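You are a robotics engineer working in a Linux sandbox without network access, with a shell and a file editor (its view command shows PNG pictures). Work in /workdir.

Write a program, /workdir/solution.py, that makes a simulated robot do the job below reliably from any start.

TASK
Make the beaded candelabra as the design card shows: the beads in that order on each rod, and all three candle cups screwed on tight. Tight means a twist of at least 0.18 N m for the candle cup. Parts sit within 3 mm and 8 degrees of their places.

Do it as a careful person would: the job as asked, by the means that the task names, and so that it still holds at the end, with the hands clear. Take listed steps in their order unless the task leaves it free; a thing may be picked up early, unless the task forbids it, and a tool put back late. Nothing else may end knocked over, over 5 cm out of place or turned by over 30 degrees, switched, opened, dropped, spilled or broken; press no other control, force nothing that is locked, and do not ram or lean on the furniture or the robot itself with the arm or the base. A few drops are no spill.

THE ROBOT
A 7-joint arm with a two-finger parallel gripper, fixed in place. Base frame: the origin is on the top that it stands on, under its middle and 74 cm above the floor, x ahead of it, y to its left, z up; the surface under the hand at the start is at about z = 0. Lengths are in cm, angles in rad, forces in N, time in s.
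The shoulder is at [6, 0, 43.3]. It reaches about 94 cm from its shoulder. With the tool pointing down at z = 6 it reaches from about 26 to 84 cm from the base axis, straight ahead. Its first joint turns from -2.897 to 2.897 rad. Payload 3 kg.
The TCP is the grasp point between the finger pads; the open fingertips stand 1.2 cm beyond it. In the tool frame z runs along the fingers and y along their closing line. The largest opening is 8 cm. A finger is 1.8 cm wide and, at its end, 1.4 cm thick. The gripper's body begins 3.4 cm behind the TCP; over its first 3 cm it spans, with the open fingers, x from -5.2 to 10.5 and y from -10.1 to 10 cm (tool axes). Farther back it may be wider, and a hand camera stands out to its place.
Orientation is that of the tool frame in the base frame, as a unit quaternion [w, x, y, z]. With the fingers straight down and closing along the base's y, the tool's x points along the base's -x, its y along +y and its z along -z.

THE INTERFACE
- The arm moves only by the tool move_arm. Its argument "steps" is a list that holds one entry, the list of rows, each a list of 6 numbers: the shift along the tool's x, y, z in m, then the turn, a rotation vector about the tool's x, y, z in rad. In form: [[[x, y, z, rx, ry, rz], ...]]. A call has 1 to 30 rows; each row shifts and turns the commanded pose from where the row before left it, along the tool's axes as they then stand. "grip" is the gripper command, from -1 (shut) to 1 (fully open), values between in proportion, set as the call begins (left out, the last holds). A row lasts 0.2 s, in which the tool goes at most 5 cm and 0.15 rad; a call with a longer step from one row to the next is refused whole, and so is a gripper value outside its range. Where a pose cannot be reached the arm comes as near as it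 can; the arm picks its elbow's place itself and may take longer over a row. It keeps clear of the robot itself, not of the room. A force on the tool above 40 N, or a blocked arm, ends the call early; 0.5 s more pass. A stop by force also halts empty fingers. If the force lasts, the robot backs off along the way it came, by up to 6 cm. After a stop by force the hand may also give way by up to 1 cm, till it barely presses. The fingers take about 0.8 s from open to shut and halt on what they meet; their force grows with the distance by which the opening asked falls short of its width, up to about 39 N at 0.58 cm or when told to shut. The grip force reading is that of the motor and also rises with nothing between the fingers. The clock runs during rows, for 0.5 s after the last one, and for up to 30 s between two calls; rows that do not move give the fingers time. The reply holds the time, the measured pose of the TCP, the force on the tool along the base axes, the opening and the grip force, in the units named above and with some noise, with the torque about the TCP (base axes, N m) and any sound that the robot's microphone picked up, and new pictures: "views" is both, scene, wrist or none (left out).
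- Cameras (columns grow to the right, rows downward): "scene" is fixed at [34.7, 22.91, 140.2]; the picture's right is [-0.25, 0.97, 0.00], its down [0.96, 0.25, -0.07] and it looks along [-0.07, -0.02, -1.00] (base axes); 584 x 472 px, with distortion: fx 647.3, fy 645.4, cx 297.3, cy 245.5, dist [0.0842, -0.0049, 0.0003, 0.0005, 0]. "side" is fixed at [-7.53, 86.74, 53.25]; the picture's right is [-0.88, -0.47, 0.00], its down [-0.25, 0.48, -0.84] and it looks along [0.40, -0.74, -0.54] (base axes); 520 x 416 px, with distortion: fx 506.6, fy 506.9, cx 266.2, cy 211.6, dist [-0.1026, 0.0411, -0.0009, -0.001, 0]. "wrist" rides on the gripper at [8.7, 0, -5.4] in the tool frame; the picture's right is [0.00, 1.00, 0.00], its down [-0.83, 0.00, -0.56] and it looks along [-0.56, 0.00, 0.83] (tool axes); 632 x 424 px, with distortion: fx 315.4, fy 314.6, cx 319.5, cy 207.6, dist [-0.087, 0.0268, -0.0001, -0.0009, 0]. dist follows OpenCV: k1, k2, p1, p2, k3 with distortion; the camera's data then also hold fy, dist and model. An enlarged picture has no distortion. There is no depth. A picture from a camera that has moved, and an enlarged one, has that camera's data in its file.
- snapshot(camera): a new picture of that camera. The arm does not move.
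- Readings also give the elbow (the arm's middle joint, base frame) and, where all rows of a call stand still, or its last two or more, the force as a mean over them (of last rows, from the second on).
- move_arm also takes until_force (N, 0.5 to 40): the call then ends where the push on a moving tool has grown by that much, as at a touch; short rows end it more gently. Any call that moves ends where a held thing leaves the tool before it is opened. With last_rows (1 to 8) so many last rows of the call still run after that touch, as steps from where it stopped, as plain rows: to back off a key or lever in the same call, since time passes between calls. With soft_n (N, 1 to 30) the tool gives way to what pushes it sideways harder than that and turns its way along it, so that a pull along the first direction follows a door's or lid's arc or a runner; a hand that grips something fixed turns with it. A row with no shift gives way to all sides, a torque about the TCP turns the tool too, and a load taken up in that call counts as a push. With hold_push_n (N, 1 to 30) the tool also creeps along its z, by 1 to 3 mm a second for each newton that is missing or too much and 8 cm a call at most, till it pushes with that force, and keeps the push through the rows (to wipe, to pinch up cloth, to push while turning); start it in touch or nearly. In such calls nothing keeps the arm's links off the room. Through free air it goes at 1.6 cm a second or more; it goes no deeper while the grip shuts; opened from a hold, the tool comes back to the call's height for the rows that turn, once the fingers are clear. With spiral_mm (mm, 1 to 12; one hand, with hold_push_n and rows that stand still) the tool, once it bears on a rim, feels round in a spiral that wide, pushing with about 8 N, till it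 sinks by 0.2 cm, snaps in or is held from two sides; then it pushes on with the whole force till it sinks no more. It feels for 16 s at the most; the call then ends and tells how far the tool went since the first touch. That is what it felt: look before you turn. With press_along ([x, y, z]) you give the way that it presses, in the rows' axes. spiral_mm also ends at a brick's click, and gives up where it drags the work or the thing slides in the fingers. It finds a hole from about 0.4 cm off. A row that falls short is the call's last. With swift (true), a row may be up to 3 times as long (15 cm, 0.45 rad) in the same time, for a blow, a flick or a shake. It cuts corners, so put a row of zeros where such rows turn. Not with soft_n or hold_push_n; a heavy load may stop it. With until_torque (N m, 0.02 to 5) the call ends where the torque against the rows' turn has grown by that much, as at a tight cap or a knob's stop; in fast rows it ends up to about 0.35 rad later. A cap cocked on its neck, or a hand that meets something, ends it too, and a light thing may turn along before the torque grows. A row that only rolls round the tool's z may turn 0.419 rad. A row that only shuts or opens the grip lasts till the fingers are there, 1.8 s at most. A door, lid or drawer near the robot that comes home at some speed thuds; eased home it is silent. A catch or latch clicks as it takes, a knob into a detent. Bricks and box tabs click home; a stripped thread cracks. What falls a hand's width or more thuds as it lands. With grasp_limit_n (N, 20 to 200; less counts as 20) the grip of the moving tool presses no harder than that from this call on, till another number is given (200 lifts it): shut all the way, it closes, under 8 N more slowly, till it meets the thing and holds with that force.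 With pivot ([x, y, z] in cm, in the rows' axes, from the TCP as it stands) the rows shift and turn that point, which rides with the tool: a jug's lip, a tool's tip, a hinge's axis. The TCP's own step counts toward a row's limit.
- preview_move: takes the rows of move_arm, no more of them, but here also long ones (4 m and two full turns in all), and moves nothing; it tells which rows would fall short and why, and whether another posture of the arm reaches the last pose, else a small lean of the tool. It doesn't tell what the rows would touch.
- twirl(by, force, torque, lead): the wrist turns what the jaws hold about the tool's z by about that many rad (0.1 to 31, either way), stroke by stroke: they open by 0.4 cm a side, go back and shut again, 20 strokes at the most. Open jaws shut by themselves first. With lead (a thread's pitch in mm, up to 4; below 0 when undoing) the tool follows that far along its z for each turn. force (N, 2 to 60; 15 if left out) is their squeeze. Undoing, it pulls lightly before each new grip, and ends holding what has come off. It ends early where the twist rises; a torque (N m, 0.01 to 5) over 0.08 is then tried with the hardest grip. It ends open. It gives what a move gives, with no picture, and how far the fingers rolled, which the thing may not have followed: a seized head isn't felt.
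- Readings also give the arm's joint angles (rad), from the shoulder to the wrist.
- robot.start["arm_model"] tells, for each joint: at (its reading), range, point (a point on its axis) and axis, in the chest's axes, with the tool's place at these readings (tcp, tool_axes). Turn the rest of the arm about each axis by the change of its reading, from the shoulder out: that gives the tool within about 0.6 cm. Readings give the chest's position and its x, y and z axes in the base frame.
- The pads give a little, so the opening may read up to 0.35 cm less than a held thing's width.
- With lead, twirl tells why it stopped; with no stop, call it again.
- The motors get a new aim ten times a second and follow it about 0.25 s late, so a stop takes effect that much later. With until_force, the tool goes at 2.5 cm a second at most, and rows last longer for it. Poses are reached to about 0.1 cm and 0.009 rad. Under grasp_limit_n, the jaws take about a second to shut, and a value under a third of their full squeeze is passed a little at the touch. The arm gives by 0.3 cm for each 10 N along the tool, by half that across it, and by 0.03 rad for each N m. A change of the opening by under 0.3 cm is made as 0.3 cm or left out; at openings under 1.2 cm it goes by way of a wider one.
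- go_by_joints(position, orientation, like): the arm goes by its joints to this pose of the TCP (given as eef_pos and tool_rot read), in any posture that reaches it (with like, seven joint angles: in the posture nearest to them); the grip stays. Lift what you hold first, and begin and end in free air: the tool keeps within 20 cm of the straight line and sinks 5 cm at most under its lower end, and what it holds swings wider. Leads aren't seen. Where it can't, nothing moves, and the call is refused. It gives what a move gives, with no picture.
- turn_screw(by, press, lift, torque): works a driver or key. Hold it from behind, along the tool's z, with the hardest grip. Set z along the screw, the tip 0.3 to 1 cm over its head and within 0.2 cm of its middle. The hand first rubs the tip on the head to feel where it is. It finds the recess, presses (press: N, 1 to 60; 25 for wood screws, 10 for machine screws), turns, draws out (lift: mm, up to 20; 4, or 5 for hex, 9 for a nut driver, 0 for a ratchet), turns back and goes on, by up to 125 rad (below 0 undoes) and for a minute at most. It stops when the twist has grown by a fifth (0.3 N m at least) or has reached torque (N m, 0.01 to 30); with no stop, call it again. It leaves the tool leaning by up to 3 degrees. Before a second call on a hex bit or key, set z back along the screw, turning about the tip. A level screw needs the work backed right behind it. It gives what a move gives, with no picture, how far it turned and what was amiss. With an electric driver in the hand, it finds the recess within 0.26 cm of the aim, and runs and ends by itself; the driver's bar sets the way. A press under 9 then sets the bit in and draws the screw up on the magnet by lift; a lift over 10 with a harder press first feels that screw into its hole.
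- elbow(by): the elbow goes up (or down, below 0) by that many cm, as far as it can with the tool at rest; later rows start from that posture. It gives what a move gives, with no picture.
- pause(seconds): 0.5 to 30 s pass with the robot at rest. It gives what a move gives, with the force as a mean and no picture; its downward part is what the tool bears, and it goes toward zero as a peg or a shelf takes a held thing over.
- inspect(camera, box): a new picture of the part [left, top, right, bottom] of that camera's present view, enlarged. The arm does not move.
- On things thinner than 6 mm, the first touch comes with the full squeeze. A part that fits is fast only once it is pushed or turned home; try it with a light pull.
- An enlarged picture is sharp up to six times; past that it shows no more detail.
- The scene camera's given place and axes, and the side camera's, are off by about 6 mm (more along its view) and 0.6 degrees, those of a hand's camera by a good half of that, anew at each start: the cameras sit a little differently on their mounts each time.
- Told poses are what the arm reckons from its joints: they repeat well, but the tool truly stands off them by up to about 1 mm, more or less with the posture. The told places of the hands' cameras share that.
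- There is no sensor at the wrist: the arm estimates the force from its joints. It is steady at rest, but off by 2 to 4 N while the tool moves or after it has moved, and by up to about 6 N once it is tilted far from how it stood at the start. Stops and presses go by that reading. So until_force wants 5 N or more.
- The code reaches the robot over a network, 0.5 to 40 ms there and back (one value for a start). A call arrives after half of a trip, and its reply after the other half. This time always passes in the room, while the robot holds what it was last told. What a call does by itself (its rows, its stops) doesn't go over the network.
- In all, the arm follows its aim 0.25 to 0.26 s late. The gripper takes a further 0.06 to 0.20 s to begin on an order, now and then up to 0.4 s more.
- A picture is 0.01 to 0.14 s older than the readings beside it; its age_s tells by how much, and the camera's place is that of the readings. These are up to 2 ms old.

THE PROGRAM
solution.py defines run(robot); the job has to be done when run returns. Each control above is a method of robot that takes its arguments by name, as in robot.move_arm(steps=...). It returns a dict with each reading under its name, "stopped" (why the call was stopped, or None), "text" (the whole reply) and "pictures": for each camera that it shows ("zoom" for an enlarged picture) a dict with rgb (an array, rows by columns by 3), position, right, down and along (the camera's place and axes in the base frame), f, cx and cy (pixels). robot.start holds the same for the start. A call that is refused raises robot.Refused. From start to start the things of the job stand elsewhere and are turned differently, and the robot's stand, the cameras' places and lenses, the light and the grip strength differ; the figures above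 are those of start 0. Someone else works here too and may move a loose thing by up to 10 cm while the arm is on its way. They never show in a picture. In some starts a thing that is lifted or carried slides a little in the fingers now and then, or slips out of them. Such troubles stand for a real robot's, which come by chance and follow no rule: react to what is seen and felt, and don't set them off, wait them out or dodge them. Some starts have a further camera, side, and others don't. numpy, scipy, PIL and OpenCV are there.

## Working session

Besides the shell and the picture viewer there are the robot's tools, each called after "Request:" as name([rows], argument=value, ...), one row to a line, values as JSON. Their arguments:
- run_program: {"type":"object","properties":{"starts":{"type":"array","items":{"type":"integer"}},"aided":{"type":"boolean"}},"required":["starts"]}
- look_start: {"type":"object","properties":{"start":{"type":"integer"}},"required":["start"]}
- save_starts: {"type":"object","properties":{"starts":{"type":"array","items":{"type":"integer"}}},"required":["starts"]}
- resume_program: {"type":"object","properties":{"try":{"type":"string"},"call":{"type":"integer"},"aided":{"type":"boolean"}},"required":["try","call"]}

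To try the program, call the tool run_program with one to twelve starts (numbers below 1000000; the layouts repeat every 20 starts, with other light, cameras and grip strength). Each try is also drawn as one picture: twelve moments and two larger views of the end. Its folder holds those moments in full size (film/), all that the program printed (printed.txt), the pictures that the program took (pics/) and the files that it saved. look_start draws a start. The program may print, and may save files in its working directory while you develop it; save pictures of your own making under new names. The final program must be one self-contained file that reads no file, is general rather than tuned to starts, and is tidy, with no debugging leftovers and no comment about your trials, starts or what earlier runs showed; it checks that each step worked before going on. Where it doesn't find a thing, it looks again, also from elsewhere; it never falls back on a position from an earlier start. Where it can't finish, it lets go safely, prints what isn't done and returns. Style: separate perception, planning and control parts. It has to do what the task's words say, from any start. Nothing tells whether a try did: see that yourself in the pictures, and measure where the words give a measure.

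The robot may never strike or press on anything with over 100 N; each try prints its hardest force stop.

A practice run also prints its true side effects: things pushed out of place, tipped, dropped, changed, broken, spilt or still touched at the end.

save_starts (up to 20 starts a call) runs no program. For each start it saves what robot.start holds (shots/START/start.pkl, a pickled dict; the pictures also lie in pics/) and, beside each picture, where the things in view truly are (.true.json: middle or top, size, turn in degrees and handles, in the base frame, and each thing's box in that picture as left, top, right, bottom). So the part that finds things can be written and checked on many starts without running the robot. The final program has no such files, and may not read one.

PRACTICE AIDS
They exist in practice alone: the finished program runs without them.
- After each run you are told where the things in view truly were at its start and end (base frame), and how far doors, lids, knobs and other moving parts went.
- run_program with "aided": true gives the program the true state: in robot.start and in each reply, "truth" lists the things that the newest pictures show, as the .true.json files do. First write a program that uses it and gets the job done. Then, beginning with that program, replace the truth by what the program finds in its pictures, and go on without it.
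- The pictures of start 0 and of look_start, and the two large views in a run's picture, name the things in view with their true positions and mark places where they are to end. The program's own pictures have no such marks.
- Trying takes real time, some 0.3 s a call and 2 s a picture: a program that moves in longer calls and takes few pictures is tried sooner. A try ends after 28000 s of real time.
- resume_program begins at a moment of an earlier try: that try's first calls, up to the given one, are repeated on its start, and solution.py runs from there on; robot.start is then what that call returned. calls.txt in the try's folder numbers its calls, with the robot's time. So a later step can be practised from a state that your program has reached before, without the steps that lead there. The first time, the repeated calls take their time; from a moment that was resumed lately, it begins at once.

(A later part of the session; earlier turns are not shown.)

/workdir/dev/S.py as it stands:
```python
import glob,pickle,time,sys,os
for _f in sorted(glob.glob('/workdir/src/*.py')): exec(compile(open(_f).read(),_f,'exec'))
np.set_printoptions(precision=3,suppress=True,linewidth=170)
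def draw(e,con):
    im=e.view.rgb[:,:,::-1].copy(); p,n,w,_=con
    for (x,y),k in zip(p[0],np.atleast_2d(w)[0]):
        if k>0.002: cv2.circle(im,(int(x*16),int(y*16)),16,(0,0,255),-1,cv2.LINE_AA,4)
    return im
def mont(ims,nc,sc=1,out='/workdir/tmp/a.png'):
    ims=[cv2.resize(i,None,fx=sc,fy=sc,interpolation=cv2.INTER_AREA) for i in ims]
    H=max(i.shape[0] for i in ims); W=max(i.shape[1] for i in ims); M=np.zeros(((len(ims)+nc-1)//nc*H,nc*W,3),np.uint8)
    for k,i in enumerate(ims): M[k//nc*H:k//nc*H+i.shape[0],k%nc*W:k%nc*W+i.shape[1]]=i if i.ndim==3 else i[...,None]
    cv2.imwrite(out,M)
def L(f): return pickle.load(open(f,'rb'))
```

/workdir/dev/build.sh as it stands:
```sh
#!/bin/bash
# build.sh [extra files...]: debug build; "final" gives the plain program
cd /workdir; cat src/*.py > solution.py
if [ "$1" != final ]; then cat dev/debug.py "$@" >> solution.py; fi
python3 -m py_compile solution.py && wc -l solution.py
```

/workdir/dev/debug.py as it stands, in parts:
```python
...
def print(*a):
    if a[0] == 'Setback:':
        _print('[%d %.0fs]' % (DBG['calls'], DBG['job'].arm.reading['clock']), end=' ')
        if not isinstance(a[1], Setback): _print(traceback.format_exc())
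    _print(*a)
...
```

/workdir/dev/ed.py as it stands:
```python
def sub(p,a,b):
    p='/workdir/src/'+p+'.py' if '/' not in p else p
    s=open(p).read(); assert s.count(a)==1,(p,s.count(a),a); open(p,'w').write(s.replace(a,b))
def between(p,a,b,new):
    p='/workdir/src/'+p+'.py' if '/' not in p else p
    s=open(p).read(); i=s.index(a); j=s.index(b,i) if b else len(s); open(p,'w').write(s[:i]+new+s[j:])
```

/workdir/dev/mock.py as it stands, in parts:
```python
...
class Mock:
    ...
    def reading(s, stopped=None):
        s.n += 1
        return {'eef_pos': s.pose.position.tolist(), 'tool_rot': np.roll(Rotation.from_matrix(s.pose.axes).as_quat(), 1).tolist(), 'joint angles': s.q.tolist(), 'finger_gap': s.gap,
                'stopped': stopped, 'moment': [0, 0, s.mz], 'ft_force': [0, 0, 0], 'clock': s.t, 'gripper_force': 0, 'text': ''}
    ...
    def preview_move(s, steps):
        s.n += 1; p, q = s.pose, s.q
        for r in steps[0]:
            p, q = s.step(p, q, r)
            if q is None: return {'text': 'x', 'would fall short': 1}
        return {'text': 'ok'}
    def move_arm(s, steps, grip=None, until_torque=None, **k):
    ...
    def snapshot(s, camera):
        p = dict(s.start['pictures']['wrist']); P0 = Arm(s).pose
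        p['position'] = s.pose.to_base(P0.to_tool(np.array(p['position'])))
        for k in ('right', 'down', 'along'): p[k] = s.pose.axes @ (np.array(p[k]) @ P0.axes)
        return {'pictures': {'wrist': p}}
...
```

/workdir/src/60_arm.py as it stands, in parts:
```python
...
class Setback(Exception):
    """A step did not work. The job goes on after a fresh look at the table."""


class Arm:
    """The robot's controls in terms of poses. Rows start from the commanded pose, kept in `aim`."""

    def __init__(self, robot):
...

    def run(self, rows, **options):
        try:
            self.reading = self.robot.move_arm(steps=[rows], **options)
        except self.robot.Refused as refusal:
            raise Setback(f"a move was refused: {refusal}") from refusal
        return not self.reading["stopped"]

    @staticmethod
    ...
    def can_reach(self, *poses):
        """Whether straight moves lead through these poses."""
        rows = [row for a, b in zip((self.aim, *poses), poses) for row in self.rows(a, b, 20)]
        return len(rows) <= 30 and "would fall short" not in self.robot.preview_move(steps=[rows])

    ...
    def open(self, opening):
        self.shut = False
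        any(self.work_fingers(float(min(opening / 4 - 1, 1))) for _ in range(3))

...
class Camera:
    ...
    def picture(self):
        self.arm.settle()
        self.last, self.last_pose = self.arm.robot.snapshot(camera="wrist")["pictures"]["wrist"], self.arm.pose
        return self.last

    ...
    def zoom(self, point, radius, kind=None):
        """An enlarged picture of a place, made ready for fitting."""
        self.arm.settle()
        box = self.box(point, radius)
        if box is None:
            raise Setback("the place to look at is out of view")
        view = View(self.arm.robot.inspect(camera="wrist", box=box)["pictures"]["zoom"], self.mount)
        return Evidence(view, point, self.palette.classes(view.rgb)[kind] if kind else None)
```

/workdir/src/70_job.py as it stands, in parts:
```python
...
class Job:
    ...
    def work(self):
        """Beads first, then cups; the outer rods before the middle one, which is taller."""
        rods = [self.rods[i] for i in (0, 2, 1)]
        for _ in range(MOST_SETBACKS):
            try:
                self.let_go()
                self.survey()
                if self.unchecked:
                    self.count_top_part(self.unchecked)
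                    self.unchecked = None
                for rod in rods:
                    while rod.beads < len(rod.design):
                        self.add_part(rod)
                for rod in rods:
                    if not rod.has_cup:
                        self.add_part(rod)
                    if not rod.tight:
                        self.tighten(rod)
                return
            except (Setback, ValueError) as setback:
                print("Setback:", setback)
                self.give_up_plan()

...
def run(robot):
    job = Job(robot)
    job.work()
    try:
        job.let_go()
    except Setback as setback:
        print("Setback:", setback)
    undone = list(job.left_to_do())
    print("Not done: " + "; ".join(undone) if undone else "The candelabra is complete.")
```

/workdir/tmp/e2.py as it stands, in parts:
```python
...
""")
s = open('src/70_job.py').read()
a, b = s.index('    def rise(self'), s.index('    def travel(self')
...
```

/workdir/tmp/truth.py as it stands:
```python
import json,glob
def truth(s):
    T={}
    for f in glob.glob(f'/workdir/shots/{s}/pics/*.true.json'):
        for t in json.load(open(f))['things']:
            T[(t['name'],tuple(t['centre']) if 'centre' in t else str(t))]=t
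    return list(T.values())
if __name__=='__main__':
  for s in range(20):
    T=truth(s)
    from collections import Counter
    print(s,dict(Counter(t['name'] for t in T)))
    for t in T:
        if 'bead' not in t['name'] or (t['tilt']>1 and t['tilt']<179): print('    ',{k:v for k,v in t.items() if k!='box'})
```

```bash
cd /workdir; sed -i 's/\btrials\b/samples/g' src/25_survey.py src/30_fit.py; cat > tmp/e3.py <<'EOF'
import sys; sys.path.insert(0, 'dev')
from ed import sub
sub('60_arm', '''    def run(self, rows, **options):
        try:
            self.reading = self.robot.move_arm(steps=[rows], **options)
        except self.robot.Refused as refusal:
            raise Setback(f"a move was refused: {refusal}") from refusal
        return not self.reading["stopped"]
''', '''    def ask(self, control, **arguments):
        """The reply of one of the robot's controls. A refusal is a setback."""
        try:
            return control(**arguments)
        except self.robot.Refused as refusal:
            raise Setback(f"a call was refused: {refusal}") from refusal

    def run(self, rows, **options):
        self.reading = self.ask(self.robot.move_arm, steps=[rows], **options)
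        return not self.reading["stopped"]
''')
s = open('src/60_arm.py').read()
import re
print([l for l in s.split('\n') if 'preview_move' in l or 'snapshot' in l or 'inspect(' in l])
EOF
python3 tmp/e3.py; awk 'length>120' src/*.py
```

```text
['        return len(rows) <= 30 and "would fall short" not in self.robot.preview_move(steps=[rows])', '        self.last, self.last_pose = self.arm.robot.snapshot(camera="wrist")["pictures"]["wrist"], self.arm.pose', '        view = View(self.arm.robot.inspect(camera="wrist", box=box)["pictures"]["zoom"], self.mount)']
```

```bash
cd /workdir; grep -n "preview_move" -A8 dev/mock.py | head -30; grep -n "preview" tmp/x_trap2.py | head -2 | cut -c1-150; sed -n 3,5p runs/041_start45/printed.txt | cut -c1-100; grep -c 'preview_move' runs/042_start45/calls.txt; cat runs/042_start45/printed.txt | cut -c1-130 | head -9
```

```text
35:    def preview_move(s, steps):
36-        s.n += 1; p, q = s.pose, s.q
37-        for r in steps[0]:
38-            p, q = s.step(p, q, r)
39-            if q is None: return {'text': 'x', 'would fall short': 1}
40-        return {'text': 'ok'}
41-    def move_arm(s, steps, grip=None, until_torque=None, **k):
42-        if len(steps[0]) > 30: raise s.Refused('rows')
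43-        for r in steps[0]:
14:        t = robot.preview_move(steps=[arm.rows(p, g, 1.5, 0.05)])['text']
21:                _print(n, '->', robot.preview_move(steps=[arm.rows(p, c[n], 1.5, 0.05)])['text'][:200].replace('\n', ' | '))
 [-0.78  0.63  0.05]
 [-0.07 -0.01 -1.  ]]
up -> would fall short: row 1, 2 (row 1: joint 4 at its end (1 is at the shoulder); short by 1.5 cm 
66
[0 907s] start [32.12  6.7  16.09] [-0.38  0.07  0.3   3.04 -1.03 -0.03  0.06]
[1 907s] !! move_arm [32.12, 6.7, 16.09] [-2.0, -1.0, -1.0] 3.74 ['out of reach, approached as far as the arm can: row 1 (row 1: j
[2 908s] !! preview_move None None None ["would fall short: row 1, 2 (row 1: the arm would meet the robot's body; short by 3.0 cm 
[3 908s] !! preview_move None None None ["would fall short: row 2 (row 2: the arm can't take that pose from this posture; short by
[4 908s] !! preview_move None None None ["would fall short: row 1, 2 (row 1: the arm would meet the robot's body; short by 3.0 cm 
[5 908s] !! preview_move None None None ['would fall short: row 2 (row 2: joint 4 at its end (1 is at the shoulder); short by 3.0 
[6 908s] !! preview_move None None None ["would fall short: row 1, 2 (row 1: the arm would meet the robot's body; short by 3.0 cm 
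[7 908s] !! preview_move None None None ['would fall short: row 1, 2, 3, 4 (row 1: joint 4 at its end (1 is at the shoulder); shor
[8 908s] !! preview_move None None None ["would fall short: row 1, 2, 3 (row 1: the arm would meet the robot's body; short by 0.0 
```

```bash
cd /workdir; cat > tmp/e4.py <<'EOF'
import sys; sys.path.insert(0, 'dev')
from ed import sub
sub('60_arm', 'not in self.robot.preview_move(steps=[rows])', 'not in self.ask(self.robot.preview_move, steps=[rows])["text"]')
sub('60_arm', '''        self.last, self.last_pose = self.arm.robot.snapshot(camera="wrist")["pictures"]["wrist"], self.arm.pose
''', '''        self.last = self.arm.ask(self.arm.robot.snapshot, camera="wrist")["pictures"]["wrist"]
        self.last_pose = self.arm.pose
''')
sub('60_arm', 'self.arm.robot.inspect(camera="wrist", box=box)', 'self.arm.ask(self.arm.robot.inspect, camera="wrist", box=box)')
sub('60_arm', '''after a fresh look at the table."""

''', '''after a fresh look at the table."""


MISHAPS = (Setback, ValueError, IndexError, cv2.error)      # the last three come of pictures that make no sense

''')
s = open('src/70_job.py').read()
s = s.replace('except (Setback, ValueError) as setback', 'except MISHAPS as setback').replace('    except Setback as setback:\n        print', '    except MISHAPS as setback:\n        print')
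open('src/70_job.py', 'w').write(s)
EOF
python3 tmp/e4.py; sed -i "s/return {'text': 'x', 'would fall short': 1}/return {'text': 'would fall short'}/" dev/mock.py; awk 'length>120' src/*.py; grep -n -B3 -A4 '^MISHAPS' src/60_arm.py; grep -n 'except' src/*.py; timeout 500 bash dev/mall.sh 5 8 | grep -E 'left|Setback|Error|Trace' | cut -c1-160; bash dev/build.sh final; rm -rf tmp/src_043; cp -r src tmp/src_043
```

```text
11-    """A step did not work. The job goes on after a fresh look at the table."""
12-
13-
14:MISHAPS = (Setback, ValueError, IndexError, cv2.error)      # the last three come of pictures that make no sense
15-
16-
17-class Arm:
18-    """The robot's controls in terms of poses. Rows start from the commanded pose, kept in `aim`."""
src/60_arm.py:41:        except self.robot.Refused as refusal:
src/60_arm.py:93:            except self.robot.Refused:
src/70_job.py:41:            except MISHAPS as setback:
src/70_job.py:58:                except MISHAPS as setback:
src/70_job.py:263:            except Setback:
src/70_job.py:527:    except MISHAPS as setback:
5 left [] calls 1264 sim 1408 cpu 13 [26.7 26.7 26.7] far 58 swings 161
8 left [] calls 1251 sim 1385 cpu 20 [26.7 26.7 26.7] far 75 swings 149
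2126 solution.py
```

Request:
run_program(starts=[1002,2004,3008,4011,5015,6016,7017,8019,9000,1205,1306,1409])

```text
start 1002: the program ran to its end; ended at 2719 s after 2102 calls; force stops 0; side effects: none; picture: runs/043_start1002/film.png
truly, at the start (base frame, cm): candelabra base middle [30.8, -3.6, 7.5], turned -14.0 degrees; spacer bead middle [53.2, 13.4, 1.3], turned -72.0 degrees; round bead middle [49.2, 19.5, 2.1], turned 82.0 degrees; barrel bead middle [57.4, 18.1, 2.1], turned 122.0 degrees; spacer bead middle [41.4, 12.6, 1.3], turned 162.0 degrees; spacer bead middle [6.3, -21.7, 1.3], turned -39.0 degrees; round bead middle [1.0, -41.9, 1.3], turned 46.0 degrees; barrel bead middle [11.6, -17.3, 2.1], turned -68.0 degrees; spacer bead middle [22.1, -31.1, 1.3], turned -75.0 degrees; spacer bead middle [-0.1, -24.5, 0.5], turned 25.0 degrees; round bead middle [53.1, 23.0, 2.1], turned 82.0 degrees; disc bead middle [24.5, -26.0, 1.4], turned -107.0 degrees; barrel bead middle [45.7, 7.7, 2.1], turned 162.0 degrees; disc bead middle [16.6, -28.9, 1.4], turned -117.0 degrees; round bead middle [45.3, 16.1, 2.1], turned -118.0 degrees; spacer bead middle [14.2, -24.0, 1.3], turned 171.0 degrees
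truly, at the end (base frame, cm): candelabra base middle [30.7, -3.6, 7.5], turned -15.0 degrees; spacer bead middle [39.0, -5.7, 9.0], turned -76.0 degrees; round bead middle [39.0, -5.7, 4.7], turned 101.0 degrees; barrel bead middle [30.8, -3.6, 8.4], turned -44.0 degrees; spacer bead middle [38.9, -5.7, 3.0], turned -153.0 degrees; round bead middle [22.5, -1.4, 4.7], turned 83.0 degrees; barrel bead middle [22.5, -1.5, 7.3], turned 27.0 degrees; spacer bead middle [30.7, -3.5, 3.0], turned 151.0 degrees; spacer bead middle [30.7, -3.5, 13.7], turned 126.0 degrees; round bead middle [30.8, -3.5, 12.0], turned 29.0 degrees; disc bead middle [30.7, -3.6, 6.5], turned -67.0 degrees; barrel bead middle [39.0, -5.7, 7.3], turned 62.0 degrees; disc bead middle [30.8, -3.6, 10.2], turned -39.0 degrees; round bead middle [30.7, -3.6, 4.7], turned -157.0 degrees; spacer bead middle [22.5, -1.5, 9.0], turned 64.0 degrees; candle cup middle [22.5, -1.4, 11.2], turned 92.0 degrees
Setback: the fingers do not get hold of the gold part
The first outer cup is tight at a twist of 0.31 N m.
Setback: the hand was stopped on its way: stopped in row 2: the arm was blocked (arm near the robot's body); the commanded pose is now the measured one
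The second outer cup is tight at a twist of 0.29 N m.
Setback: the hand was stopped on its way: stopped in row 2: the arm was blocked (arm near the robot's body); the commanded pose is now the measured one
The middle cup is tight at a twist of 0.43 N m.
The candelabra is complete.

start 2004: the program ran to its end; ended at 1798 s after 1599 calls; force stops 0; side effects: none; picture: runs/043_start2004/film.png
truly, at the start (base frame, cm): candelabra base middle [35.6, 13.0, 7.5], turned -93.0 degrees; spacer bead middle [27.0, 46.1, 1.3], turned -8.0 degrees; round bead middle [40.8, 33.3, 2.1], turned -40.0 degrees; barrel bead middle [33.0, 48.8, 2.1], turned 170.0 degrees; spacer bead middle [35.7, 29.3, 0.5], turned 109.0 degrees; spacer bead middle [28.0, -20.7, 1.3], turned 155.0 degrees; round bead middle [22.3, -25.5, 1.4], turned -75.0 degrees; barrel bead middle [27.1, -13.7, 2.1], turned -126.0 degrees; spacer bead middle [37.2, -11.1, 1.3], turned 98.0 degrees; spacer bead middle [22.0, -12.0, 0.7], turned 171.0 degrees; round bead middle [21.4, 55.4, 1.5], turned -64.0 degrees; disc bead middle [34.2, -3.2, 1.1], turned 15.0 degrees; barrel bead middle [30.8, 33.5, 2.1], turned 161.0 degrees; disc bead middle [33.0, -16.6, 1.4], turned -110.0 degrees; round bead middle [32.4, 43.5, 2.1], turned -144.0 degrees; spacer bead middle [42.5, -4.8, 1.3], turned 33.0 degrees
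truly, at the end (base frame, cm): candelabra base middle [35.5, 13.1, 7.5], turned -93.0 degrees; spacer bead middle [35.6, 13.0, 3.0], turned -65.0 degrees; round bead middle [35.2, 4.6, 4.7], turned 36.0 degrees; barrel bead middle [35.6, 13.1, 8.4], turned 53.0 degrees; spacer bead middle [35.2, 4.6, 3.0], turned 74.0 degrees; spacer bead middle [35.5, 13.0, 13.7], turned -116.0 degrees; round bead middle [36.0, 21.6, 4.7], turned -128.0 degrees; barrel bead middle [35.9, 21.5, 7.3], turned 67.0 degrees; spacer bead middle [36.0, 21.5, 3.0], turned -3.0 degrees; spacer bead middle [35.9, 21.5, 9.0], turned -149.0 degrees; round bead middle [35.6, 13.0, 12.0], turned -149.0 degrees; disc bead middle [35.5, 13.0, 6.5], turned 95.0 degrees; barrel bead middle [35.1, 4.6, 7.3], turned 31.0 degrees; disc bead middle [35.5, 13.0, 10.2], turned -96.0 degrees; round bead middle [35.5, 13.0, 4.7], turned 9.0 degrees; spacer bead middle [35.2, 4.6, 9.0], turned -82.0 degrees
The first outer cup is tight at a twist of 0.32 N m.
The second outer cup is tight at a twist of 0.39 N m.
Setback: the cup part has left the fingers
The middle cup is tight at a twist of 0.36 N m.
The candelabra is complete.

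start 3008: the program ran to its end; ended at 1811 s after 1529 calls; force stops 1, the hardest at 40 N; side effects: none; picture: runs/043_start3008/film.png
truly, at the start (base frame, cm): candelabra base middle [40.8, 1.8, 7.5], turned -142.0 degrees; spacer bead middle [44.1, 18.5, 0.5], turned 47.0 degrees; round bead middle [21.5, 23.1, 2.1], turned -40.0 degrees; barrel bead middle [35.9, 28.6, 1.2], turned 135.0 degrees; spacer bead middle [25.6, 11.5, 0.9], turned -5.0 degrees; spacer bead middle [54.1, -18.8, 1.3], turned 48.0 degrees; round bead middle [80.6, -13.5, 1.3], turned 18.0 degrees; barrel bead middle [59.5, -20.8, 2.1], turned -27.0 degrees; spacer bead middle [66.7, -9.1, 1.3], turned 15.0 degrees; spacer bead middle [62.0, -24.5, 1.3], turned 136.0 degrees; round bead middle [17.2, 28.4, 2.1], turned -71.0 degrees; disc bead middle [55.4, -8.9, 1.4], turned -144.0 degrees; barrel bead middle [26.7, 19.0, 2.1], turned 91.0 degrees; disc bead middle [62.8, -16.2, 1.4], turned -64.0 degrees; round bead middle [19.9, 17.6, 2.1], turned -25.0 degrees; spacer bead middle [58.8, -13.1, 1.3], turned -178.0 degrees
truly, at the end (base frame, cm): candelabra base middle [40.7, 1.8, 7.5], turned -143.0 degrees; spacer bead middle [34.0, -3.3, 3.0], turned 174.0 degrees; round bead middle [34.0, -3.3, 4.7], turned 161.0 degrees; barrel bead middle [47.5, 7.0, 7.3], turned -80.0 degrees; spacer bead middle [34.0, -3.2, 9.0], turned 43.0 degrees; spacer bead middle [47.6, 6.9, 9.0], turned -93.0 degrees; round bead middle [47.6, 7.0, 4.7], turned -117.0 degrees; barrel bead middle [40.8, 1.8, 8.4], turned 32.0 degrees; spacer bead middle [40.7, 1.8, 3.0], turned 54.0 degrees; spacer bead middle [40.8, 1.8, 13.7], turned -163.0 degrees; round bead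 middle [40.8, 1.8, 12.0], turned -169.0 degrees; disc bead middle [40.8, 1.8, 6.5], turned -86.0 degrees; barrel bead middle [33.9, -3.3, 7.3], turned 37.0 degrees; disc bead middle [40.7, 1.8, 10.2], turned -52.0 degrees; round bead middle [40.8, 1.8, 4.7], turned 157.0 degrees; spacer bead middle [47.6, 6.9, 3.0], turned -105.0 degrees
Setback: the blue part is not where it was
The first outer cup is tight at a twist of 0.43 N m.
The second outer cup is tight at a twist of 0.37 N m.
The middle cup is tight at a twist of 0.35 N m.
The candelabra is complete.

start 4011: the program ran to its end; ended at 1940 s after 1715 calls; force stops 1, the hardest at 64 N; side effects: none; picture: runs/043_start4011/film.png
truly, at the start (base frame, cm): candelabra base middle [36.4, 13.2, 7.5], turned 90.0 degrees; spacer bead middle [33.7, 44.0, 1.3], turned -24.0 degrees; round bead middle [26.5, 43.6, 2.1], turned 130.0 degrees; barrel bead middle [33.0, 48.8, 2.1], turned 170.0 degrees; spacer bead middle [26.5, 33.2, 1.3], turned -150.0 degrees; spacer bead middle [26.9, -17.3, 1.3], turned 40.0 degrees; round bead middle [44.0, 1.0, 1.3], turned -172.0 degrees; barrel bead middle [26.0, -5.8, 2.1], turned 167.0 degrees; spacer bead middle [31.6, -12.9, 1.3], turned -163.0 degrees; spacer bead middle [35.6, -21.8, 1.3], turned -90.0 degrees; round bead middle [26.5, 48.8, 2.1], turned 130.0 degrees; disc bead middle [35.4, -3.3, 1.1], turned 71.0 degrees; barrel bead middle [42.4, 35.3, 2.1], turned -21.0 degrees; disc bead middle [42.0, -11.2, 1.4], turned -40.0 degrees; round bead middle [26.5, 38.4, 2.1], turned -70.0 degrees; spacer bead middle [25.7, -11.0, 1.3], turned -33.0 degrees
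truly, at the end (base frame, cm): candelabra base middle [36.0, 13.1, 7.5], turned 91.0 degrees; spacer bead middle [36.0, 13.1, 3.0], turned -6.0 degrees; round bead middle [35.9, 21.7, 4.7], turned 75.0 degrees; barrel bead middle [36.0, 13.1, 8.4], turned 38.0 degrees; spacer bead middle [36.2, 4.7, 9.0], turned 38.0 degrees; spacer bead middle [35.8, 21.6, 9.0], turned 148.0 degrees; round bead middle [36.1, 4.6, 4.7], turned -48.0 degrees; barrel bead middle [36.1, 4.7, 7.3], turned 88.0 degrees; spacer bead middle [35.9, 21.6, 3.0], turned -10.0 degrees; spacer bead middle [36.0, 13.1, 13.7], turned 39.0 degrees; round bead middle [35.9, 13.1, 12.0], turned 69.0 degrees; disc bead middle [36.0, 13.1, 6.5], turned 158.0 degrees; barrel bead middle [35.9, 21.6, 7.3], turned 44.0 degrees; disc bead middle [36.0, 13.1, 10.2], turned -127.0 degrees; round bead middle [36.0, 13.1, 4.7], turned 171.0 degrees; spacer bead middle [36.1, 4.6, 3.0], turned -36.0 degrees
Setback: the hand was stopped on its way: stopped in row 3: the arm was blocked (arm near the robot's body); the commanded pose is now the measured one
The first outer cup is tight at a twist of 0.35 N m.
The second outer cup is tight at a twist of 0.38 N m.
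The middle cup is tight at a twist of 0.36 N m.
The candelabra is complete.

start 5015: the program ran to its end; ended at 1841 s after 1543 calls; force stops 0; side effects: none; picture: runs/043_start5015/film.png
truly, at the start (base frame, cm): candelabra base middle [25.2, 14.7, 7.5], turned 108.0 degrees; spacer bead middle [16.9, 38.6, 1.3], turned -31.0 degrees; round bead middle [22.7, 34.2, 1.5], turned 36.0 degrees; barrel bead middle [-1.4, 30.0, 1.2], turned -153.0 degrees; spacer bead middle [3.0, 36.6, 1.3], turned -173.0 degrees; spacer bead middle [41.6, -2.9, 1.3], turned -129.0 degrees; round bead middle [51.4, -9.5, 2.1], turned 153.0 degrees; barrel bead middle [37.3, 0.2, 2.1], turned -145.0 degrees; spacer bead middle [45.8, -6.2, 1.3], turned -66.0 degrees; spacer bead middle [47.2, -12.6, 1.3], turned -172.0 degrees; round bead middle [20.3, 47.9, 1.5], turned -60.0 degrees; disc bead middle [39.8, 5.3, 1.4], turned 97.0 degrees; barrel bead middle [7.7, 33.3, 2.1], turned -25.0 degrees; disc bead middle [49.2, -2.5, 1.4], turned -65.0 degrees; round bead middle [10.4, 36.9, 2.1], turned -128.0 degrees; spacer bead middle [45.3, 8.8, 1.3], turned -71.0 degrees
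truly, at the end (base frame, cm): candelabra base middle [25.1, 14.7, 7.5], turned 107.0 degrees; spacer bead middle [27.6, 6.5, 9.0], turned 71.0 degrees; round bead middle [27.6, 6.5, 4.7], turned 150.0 degrees; barrel bead middle [25.2, 14.6, 8.4], turned -151.0 degrees; spacer bead middle [25.2, 14.6, 3.0], turned -6.0 degrees; spacer bead middle [27.7, 6.6, 3.0], turned 55.0 degrees; round bead middle [22.6, 22.8, 4.7], turned 80.0 degrees; barrel bead middle [27.6, 6.5, 7.3], turned -66.0 degrees; spacer bead middle [25.1, 14.7, 13.7], turned 96.0 degrees; round bead middle [25.1, 14.6, 12.0], turned -106.0 degrees; disc bead middle [25.1, 14.6, 6.5], turned -1.0 degrees; barrel bead middle [22.6, 22.7, 7.3], turned 152.0 degrees; disc bead middle [25.1, 14.7, 10.2], turned 37.0 degrees; round bead middle [25.1, 14.6, 4.7], turned -110.0 degrees; spacer bead middle [22.6, 22.8, 3.0], turned 64.0 degrees; candle cup middle [25.1, 14.7, 15.9], turned -37.0 degrees
Setback: the cup part is not where it was
The first outer cup is tight at a twist of 0.39 N m.
The second outer cup is tight at a twist of 0.39 N m.
The middle cup is tight at a twist of 0.38 N m.
The candelabra is complete.

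start 6016: the program ran to its end; ended at 1933 s after 1622 calls; force stops 0; side effects: none; picture: runs/043_start6016/film.png
truly, at the start (base frame, cm): candelabra base middle [32.6, 13.0, 7.5], turned -84.0 degrees; spacer bead middle [34.7, 44.0, 1.3], turned 174.0 degrees; round bead middle [29.7, 43.9, 2.1], turned 94.0 degrees; barrel bead middle [31.1, 50.2, 2.1], turned -156.0 degrees; spacer bead middle [26.6, 30.1, 0.9], turned 71.0 degrees; spacer bead middle [24.5, -17.1, 1.3], turned 19.0 degrees; round bead middle [51.4, -12.9, 1.5], turned 54.0 degrees; barrel bead middle [27.3, 0.3, 1.3], turned -45.0 degrees; spacer bead middle [39.1, -10.4, 1.3], turned 157.0 degrees; spacer bead middle [33.1, -24.9, 0.9], turned 141.0 degrees; round bead middle [25.6, 56.8, 1.5], turned -49.0 degrees; disc bead middle [34.4, -6.5, 1.4], turned 74.0 degrees; barrel bead middle [39.6, 33.4, 2.1], turned 12.0 degrees; disc bead middle [32.2, -14.0, 1.4], turned -54.0 degrees; round bead middle [32.3, 38.7, 2.1], turned -115.0 degrees; spacer bead middle [41.9, -4.0, 1.3], turned -105.0 degrees
truly, at the end (base frame, cm): candelabra base middle [32.5, 13.0, 7.5], turned -83.0 degrees; spacer bead middle [32.6, 13.0, 3.0], turned -35.0 degrees; round bead middle [31.6, 21.4, 4.7], turned 4.0 degrees; barrel bead middle [32.5, 13.0, 8.4], turned -68.0 degrees; spacer bead middle [33.6, 4.5, 3.0], turned -61.0 degrees; spacer bead middle [31.6, 21.4, 9.0], turned 146.0 degrees; round bead middle [33.5, 4.6, 4.7], turned -164.0 degrees; barrel bead middle [33.5, 4.5, 7.3], turned -165.0 degrees; spacer bead middle [31.5, 21.4, 3.0], turned 109.0 degrees; spacer bead middle [32.6, 13.0, 13.7], turned 79.0 degrees; round bead middle [32.5, 12.9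, 12.0], turned -32.0 degrees; disc bead middle [32.6, 13.0, 6.5], turned 161.0 degrees; barrel bead middle [31.5, 21.4, 7.3], turned -10.0 degrees; disc bead middle [32.5, 13.0, 10.2], turned -172.0 degrees; round bead middle [32.6, 13.0, 4.7], turned 34.0 degrees; spacer bead middle [33.5, 4.5, 9.0], turned -11.0 degrees
The first outer cup is tight at a twist of 0.42 N m.
The second outer cup is tight at a twist of 0.44 N m.
The middle cup is tight at a twist of 0.43 N m.
The candelabra is complete.

start 7017: the program ran to its end; ended at 2106 s after 1710 calls; force stops 0; side effects: none; picture: runs/043_start7017/film.png
truly, at the start (base frame, cm): 
truly, at the end (base frame, cm): candelabra base middle [41.7, 0.3, 7.5], turned -172.0 degrees; spacer bead middle [41.7, 0.3, 13.7], turned -47.0 degrees; round bead middle [50.1, 1.5, 4.7], turned -105.0 degrees; barrel bead middle [41.6, 0.3, 8.4], turned -83.0 degrees; spacer bead middle [41.7, 0.3, 3.0], turned 59.0 degrees; spacer bead middle [50.1, 1.5, 9.0], turned 95.0 degrees; round bead middle [33.2, -0.9, 4.7], turned -134.0 degrees; barrel bead middle [33.3, -0.9, 7.3], turned -10.0 degrees; spacer bead middle [33.2, -0.9, 3.0], turned -154.0 degrees; spacer bead middle [50.1, 1.6, 3.0], turned 146.0 degrees; round bead middle [41.7, 0.3, 12.0], turned 94.0 degrees; disc bead middle [41.7, 0.3, 6.5], turned -32.0 degrees; barrel bead middle [50.0, 1.6, 7.3], turned 52.0 degrees; disc bead middle [41.7, 0.3, 10.2], turned 111.0 degrees; round bead middle [41.6, 0.3, 4.7], turned 80.0 degrees; spacer bead middle [33.2, -0.9, 9.0], turned 84.0 degrees
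Setback: the fingers do not get hold of the gold part
The first outer cup is tight at a twist of 0.37 N m.
The second outer cup is tight at a twist of 0.37 N m.
The middle cup is tight at a twist of 0.42 N m.
The candelabra is complete.

start 8019: the program ran to its end; ended at 1984 s after 1906 calls; force stops 0; side effects: none; picture: runs/043_start8019/film.png
truly, at the start (base frame, cm): candelabra base middle [36.4, 3.7, 7.5], turned -90.0 degrees; spacer bead middle [38.7, 32.6, 1.3], turned -21.0 degrees; round bead middle [32.4, 25.3, 2.1], turned -123.0 degrees; barrel bead middle [33.0, 38.8, 2.1], turned 170.0 degrees; spacer bead middle [40.4, 19.3, 0.5], turned -28.0 degrees; spacer bead middle [26.5, -26.6, 1.3], turned 90.0 degrees; round bead middle [48.1, -21.7, 1.3], turned -166.0 degrees; barrel bead middle [37.9, -20.3, 2.1], turned -54.0 degrees; spacer bead middle [30.9, -25.7, 1.3], turned -7.0 degrees; spacer bead middle [26.5, -31.8, 1.3], turned 90.0 degrees; round bead middle [23.0, 42.8, 1.3], turned 2.0 degrees; disc bead middle [42.7, -12.3, 0.9], turned -157.0 degrees; barrel bead middle [34.5, 33.5, 2.1], turned -80.0 degrees; disc bead middle [33.5, -13.0, 1.0], turned 30.0 degrees; round bead middle [25.5, 26.2, 2.1], turned -99.0 degrees; spacer bead middle [28.0, -19.7, 1.3], turned 112.0 degrees
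truly, at the end (base frame, cm): candelabra base middle [36.1, 3.7, 7.5], turned -90.0 degrees; spacer bead middle [36.1, 12.3, 3.0], turned 2.0 degrees; round bead middle [36.1, -4.8, 4.7], turned -143.0 degrees; barrel bead middle [36.0, 3.8, 8.4], turned 17.0 degrees; spacer bead middle [36.0, -4.7, 3.0], turned 24.0 degrees; spacer bead middle [36.1, 3.8, 3.0], turned -168.0 degrees; round bead middle [36.1, 12.2, 4.7], turned -10.0 degrees; barrel bead middle [36.1, -4.8, 7.3], turned 133.0 degrees; spacer bead middle [36.1, 12.3, 9.0], turned 42.0 degrees; spacer bead middle [36.1, 3.7, 13.7], turned 178.0 degrees; round bead middle [36.1, 3.7, 12.0], turned 10.0 degrees; disc bead middle [36.0, 3.8, 6.5], turned -37.0 degrees; barrel bead middle [36.1, 12.2, 7.3], turned -79.0 degrees; disc bead middle [36.0, 3.7, 10.2], turned 71.0 degrees; round bead middle [36.1, 3.8, 4.7], turned 171.0 degrees; spacer bead middle [36.1, -4.7, 9.0], turned -73.0 degrees
The first outer cup is tight at a twist of 0.38 N m.
The second outer cup is tight at a twist of 0.42 N m.
The middle cup is tight at a twist of 0.40 N m.
The candelabra is complete.

start 9000: the program ran to its end; ended at 2043 s after 1741 calls; force stops 0; side effects: none; picture: runs/043_start9000/film.png
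truly, at the start (base frame, cm): candelabra base middle [29.0, 13.2, 7.5], turned -109.0 degrees; spacer bead middle [35.9, 37.7, 1.3], turned -59.0 degrees; round bead middle [32.5, 42.7, 2.1], turned -85.0 degrees; barrel bead middle [19.7, 49.1, 1.3], turned -81.0 degrees; spacer bead middle [27.6, 47.2, 1.3], turned 99.0 degrees; spacer bead middle [27.6, -12.7, 1.3], turned -62.0 degrees; round bead middle [21.8, -10.7, 1.4], turned -78.0 degrees; barrel bead middle [32.1, -0.9, 1.2], turned -167.0 degrees; spacer bead middle [41.8, -10.4, 1.3], turned -56.0 degrees; spacer bead middle [22.2, -21.9, 0.8], turned -139.0 degrees; round bead middle [41.9, 48.9, 2.1], turned -179.0 degrees; disc bead middle [35.9, -6.0, 1.4], turned 71.0 degrees; barrel bead middle [32.4, 26.9, 1.3], turned -172.0 degrees; disc bead middle [32.3, -13.6, 1.4], turned 5.0 degrees; round bead middle [26.0, 39.2, 2.1], turned -76.0 degrees; spacer bead middle [30.4, -18.0, 1.3], turned 86.0 degrees
truly, at the end (base frame, cm): candelabra base middle [28.9, 13.2, 7.5], turned -110.0 degrees; spacer bead middle [26.0, 5.2, 9.0], turned 28.0 degrees; round bead middle [31.8, 21.2, 4.7], turned -52.0 degrees; barrel bead middle [28.9, 13.2, 8.4], turned 79.0 degrees; spacer bead middle [28.9, 13.2, 3.0], turned -150.0 degrees; spacer bead middle [26.0, 5.2, 3.0], turned -101.0 degrees; round bead middle [25.9, 5.2, 4.7], turned -129.0 degrees; barrel bead middle [31.7, 21.2, 7.3], turned -73.0 degrees; spacer bead middle [31.8, 21.2, 3.0], turned 76.0 degrees; spacer bead middle [28.9, 13.2, 13.7], turned -62.0 degrees; round bead middle [28.9, 13.2, 12.0], turned 166.0 degrees; disc bead middle [28.9, 13.2, 6.5], turned 11.0 degrees; barrel bead middle [26.0, 5.2, 7.3], turned 154.0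 degrees; disc bead middle [28.8, 13.2, 10.2], turned 78.0 degrees; round bead middle [28.9, 13.2, 4.7], turned -103.0 degrees; spacer bead middle [31.8, 21.2, 9.0], turned 74.0 degrees
Setback: the gold part is not where it was
The first outer cup is tight at a twist of 0.42 N m.
The second outer cup is tight at a twist of 0.43 N m.
The middle cup is tight at a twist of 0.36 N m.
The candelabra is complete.

start 1205: the program ran to its end; ended at 3124 s after 3580 calls; force stops 0; side effects: none; picture: runs/043_start1205/film.png
truly, at the start (base frame, cm): candelabra base middle [34.5, 14.1, 7.5], turned -114.0 degrees; spacer bead middle [31.5, 42.0, 1.3], turned -84.0 degrees; round bead middle [26.5, 43.6, 2.1], turned 130.0 degrees; barrel bead middle [35.0, 48.0, 2.1], turned -137.0 degrees; spacer bead middle [32.1, 34.3, 1.3], turned 76.0 degrees; spacer bead middle [26.7, -16.9, 1.3], turned 94.0 degrees; round bead middle [29.8, -22.2, 2.1], turned -118.0 degrees; barrel bead middle [25.9, -6.6, 2.1], turned 174.0 degrees; spacer bead middle [41.6, -9.3, 1.3], turned 169.0 degrees; spacer bead middle [41.3, -21.6, 1.3], turned 119.0 degrees; round bead middle [18.0, 50.3, 1.3], turned -139.0 degrees; disc bead middle [25.8, -11.5, 1.4], turned 22.0 degrees; barrel bead middle [39.5, 33.2, 2.1], turned -121.0 degrees; disc bead middle [33.8, -11.9, 1.4], turned -29.0 degrees; round bead middle [27.7, 35.5, 2.1], turned -79.0 degrees; spacer bead middle [33.4, -2.1, 0.5], turned 63.0 degrees
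truly, at the end (base frame, cm): candelabra base middle [34.5, 14.1, 7.5], turned -114.0 degrees; spacer bead middle [38.0, 21.8, 3.1], turned -86.0 degrees; round bead middle [31.1, 6.3, 4.8], turned 0.0 degrees; barrel bead middle [35.0, 48.2, 2.1], turned -138.0 degrees; spacer bead middle [31.1, 6.3, 9.1], turned 114.0 degrees; spacer bead middle [34.5, 14.1, 4.0], turned 167.0 degrees; round bead middle [38.0, 21.8, 4.8], turned 5.0 degrees; barrel bead middle [38.0, 21.8, 7.3], turned -17.0 degrees; spacer bead middle [38.1, 21.8, 9.1], turned -142.0 degrees; spacer bead middle [34.5, 14.0, 3.1], turned -160.0 degrees; round bead middle [18.0, 50.3, 1.3], turned -139.0 degrees; disc bead middle [34.6, 14.1, 8.6], turned -96.0 degrees; barrel bead middle [31.0, 6.3, 7.3], turned -120.0 degrees; disc bead middle [34.6, 14.1, 7.5], turned 3.0 degrees; round bead middle [34.5, 14.1, 5.7], turned -124.0 degrees; spacer bead middle [31.0, 6.4, 3.1], turned 73.0 degrees
Setback: the gold bead is not to be seen on the middle rod
Setback: the gold part cannot be lined up with the middle rod
Setback: the gold part cannot be lined up with the middle rod
Setback: the gold part cannot be lined up with the middle rod
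Setback: the gold part cannot be lined up with the middle rod
Setback: the green part cannot be lined up with the middle rod
Setback: the green part cannot be lined up with the middle rod
Setback: the green part has left the fingers
Setback: the green part cannot be lined up with the middle rod
Setback: the green part cannot be lined up with the middle rod
Setback: the purple bead is not to be seen on the middle rod
Setback: the purple bead is not to be seen on the middle rod
Setback: the purple part is not where it was
Setback: the purple part is not where it was
Setback: the purple part is not where it was
Setback: the purple part is not where it was
Setback: no purple part is to be seen
Setback: no purple part is to be seen
Setback: no purple part is to be seen
Setback: no purple part is to be seen
Setback: no purple part is to be seen
Setback: no purple part is to be seen
Setback: no purple part is to be seen
Setback: no purple part is to be seen
Not done: the cup of the first outer rod is not on; the middle rod lacks the beads purple, blue, purple, green, gold; the cup of the middle rod is not on; the cup of the second outer rod is not on

start 1306: the program ran to its end; ended at 1937 s after 1631 calls; force stops 0; side effects: none; picture: runs/043_start1306/film.png
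truly, at the start (base frame, cm): candelabra base middle [37.5, 11.5, 7.5], turned -89.0 degrees; spacer bead middle [31.0, 42.2, 1.3], turned 0.0 degrees; round bead middle [26.5, 43.6, 2.1], turned 130.0 degrees; barrel bead middle [33.0, 48.8, 2.1], turned 170.0 degrees; spacer bead middle [26.5, 33.2, 1.3], turned -150.0 degrees; spacer bead middle [26.5, -16.6, 1.3], turned 90.0 degrees; round bead middle [30.5, -27.3, 1.5], turned -7.0 degrees; barrel bead middle [27.3, 0.2, 1.3], turned -16.0 degrees; spacer bead middle [40.9, -10.2, 1.3], turned -69.0 degrees; spacer bead middle [38.3, -25.1, 0.8], turned 133.0 degrees; round bead middle [39.7, 49.9, 2.1], turned 122.0 degrees; disc bead middle [34.9, -10.6, 1.4], turned -139.0 degrees; barrel bead middle [33.0, 33.2, 2.1], turned -150.0 degrees; disc bead middle [34.8, -19.6, 1.4], turned 96.0 degrees; round bead middle [26.5, 38.4, 2.1], turned -70.0 degrees; spacer bead middle [26.6, -7.9, 1.3], turned 160.0 degrees
truly, at the end (base frame, cm): candelabra base middle [37.3, 11.5, 7.5], turned -88.0 degrees; spacer bead middle [37.3, 11.5, 3.0], turned 67.0 degrees; round bead middle [37.5, 3.0, 4.7], turned 53.0 degrees; barrel bead middle [37.3, 11.4, 8.4], turned 46.0 degrees; spacer bead middle [37.0, 20.0, 3.0], turned -72.0 degrees; spacer bead middle [37.0, 20.0, 9.0], turned 11.0 degrees; round bead middle [37.0, 20.0, 4.7], turned -26.0 degrees; barrel bead middle [37.5, 3.0, 7.3], turned -72.0 degrees; spacer bead middle [37.5, 2.9, 9.0], turned -101.0 degrees; spacer bead middle [37.3, 11.5, 13.7], turned -9.0 degrees; round bead middle [37.3, 11.5, 12.0], turned 0.0 degrees; disc bead middle [37.3, 11.5, 6.5], turned -156.0 degrees; barrel bead middle [37.0, 19.9, 7.3], turned 72.0 degrees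; disc bead middle [37.3, 11.4, 10.2], turned 88.0 degrees; round bead middle [37.3, 11.5, 4.7], turned -136.0 degrees; spacer bead middle [37.5, 3.0, 3.0], turned 151.0 degrees
The first outer cup is tight at a twist of 0.38 N m.
The second outer cup is tight at a twist of 0.35 N m.
The middle cup is tight at a twist of 0.32 N m.
The candelabra is complete.

start 1409: the program ran to its end; ended at 1642 s after 1459 calls; force stops 0; side effects: none; picture: runs/043_start1409/film.png
truly, at the start (base frame, cm): candelabra base middle [33.3, 14.6, 7.5], turned 165.0 degrees; spacer bead middle [35.0, 43.0, 1.3], turned 68.0 degrees; round bead middle [32.6, 31.3, 2.1], turned -91.0 degrees; barrel bead middle [38.4, 48.3, 2.1], turned 93.0 degrees; spacer bead middle [27.3, 40.7, 1.3], turned 107.0 degrees; spacer bead middle [32.7, -13.2, 1.3], turned -135.0 degrees; round bead middle [31.7, -21.2, 2.1], turned 118.0 degrees; barrel bead middle [26.5, -6.2, 2.1], turned 170.0 degrees; spacer bead middle [41.7, -9.9, 1.3], turned -15.0 degrees; spacer bead middle [26.1, -25.7, 0.5], turned 122.0 degrees; round bead middle [32.8, 56.8, 1.3], turned -86.0 degrees; disc bead middle [34.7, -5.8, 1.4], turned 170.0 degrees; barrel bead middle [38.7, 29.9, 2.1], turned 97.0 degrees; disc bead middle [40.5, -4.1, 1.4], turned 46.0 degrees; round bead middle [30.1, 45.3, 2.1], turned 147.0 degrees; spacer bead middle [27.7, -11.4, 1.3], turned 170.0 degrees
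truly, at the end (base frame, cm): candelabra base middle [33.2, 14.5, 7.5], turned 165.0 degrees; spacer bead middle [33.2, 14.5, 3.0], turned 63.0 degrees; round bead middle [41.4, 12.2, 4.7], turned 122.0 degrees; barrel bead middle [33.2, 14.6, 8.4], turned -52.0 degrees; spacer bead middle [41.5, 12.3, 9.0], turned 69.0 degrees; spacer bead middle [25.1, 16.8, 9.0], turned 97.0 degrees; round bead middle [25.0, 16.8, 4.7], turned 80.0 degrees; barrel bead middle [25.1, 16.8, 7.3], turned -49.0 degrees; spacer bead middle [41.5, 12.3, 3.0], turned 38.0 degrees; spacer bead middle [33.2, 14.5, 13.7], turned 34.0 degrees; round bead middle [33.2, 14.5, 12.0], turned 1.0 degrees; disc bead middle [33.3, 14.5, 10.2], turned -50.0 degrees; barrel bead middle [41.5, 12.3, 7.3], turned 79.0 degrees; disc bead middle [33.2, 14.6, 6.5], turned 6.0 degrees; round bead middle [33.2, 14.5, 4.7], turned 18.0 degrees; spacer bead middle [25.1, 16.8, 3.0], turned -109.0 degrees
Setback: the gold part is not where it was
The first outer cup is tight at a twist of 0.32 N m.
The second outer cup is tight at a twist of 0.31 N m.
The middle cup is tight at a twist of 0.38 N m.
The candelabra is complete.
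```

```bash
cd /workdir; diff -r src tmp/src_043 && echo same; ls runs/043_start1205; ls runs/043_start1205/pics | wc -l; ls runs/043_start1205/pics | sed -n '1,12p' | tr '\n' ' '; grep -v -E 's (move_arm|go_by_joints|snapshot|inspect|preview_move)$' runs/043_start4011/calls.txt runs/043_start3008/calls.txt | head -30 | cut -c1-220
```

```text
same
calls.txt
film
film.png
pics
printed.txt
solution.py
1460
000_scene.json 000_scene.png 000_side.json 000_side.png 000_wrist.json 000_wrist.png 008_wrist.json 008_wrist.png 011_wrist.json 011_wrist.png 015_wrist.json 015_wrist.png 
```

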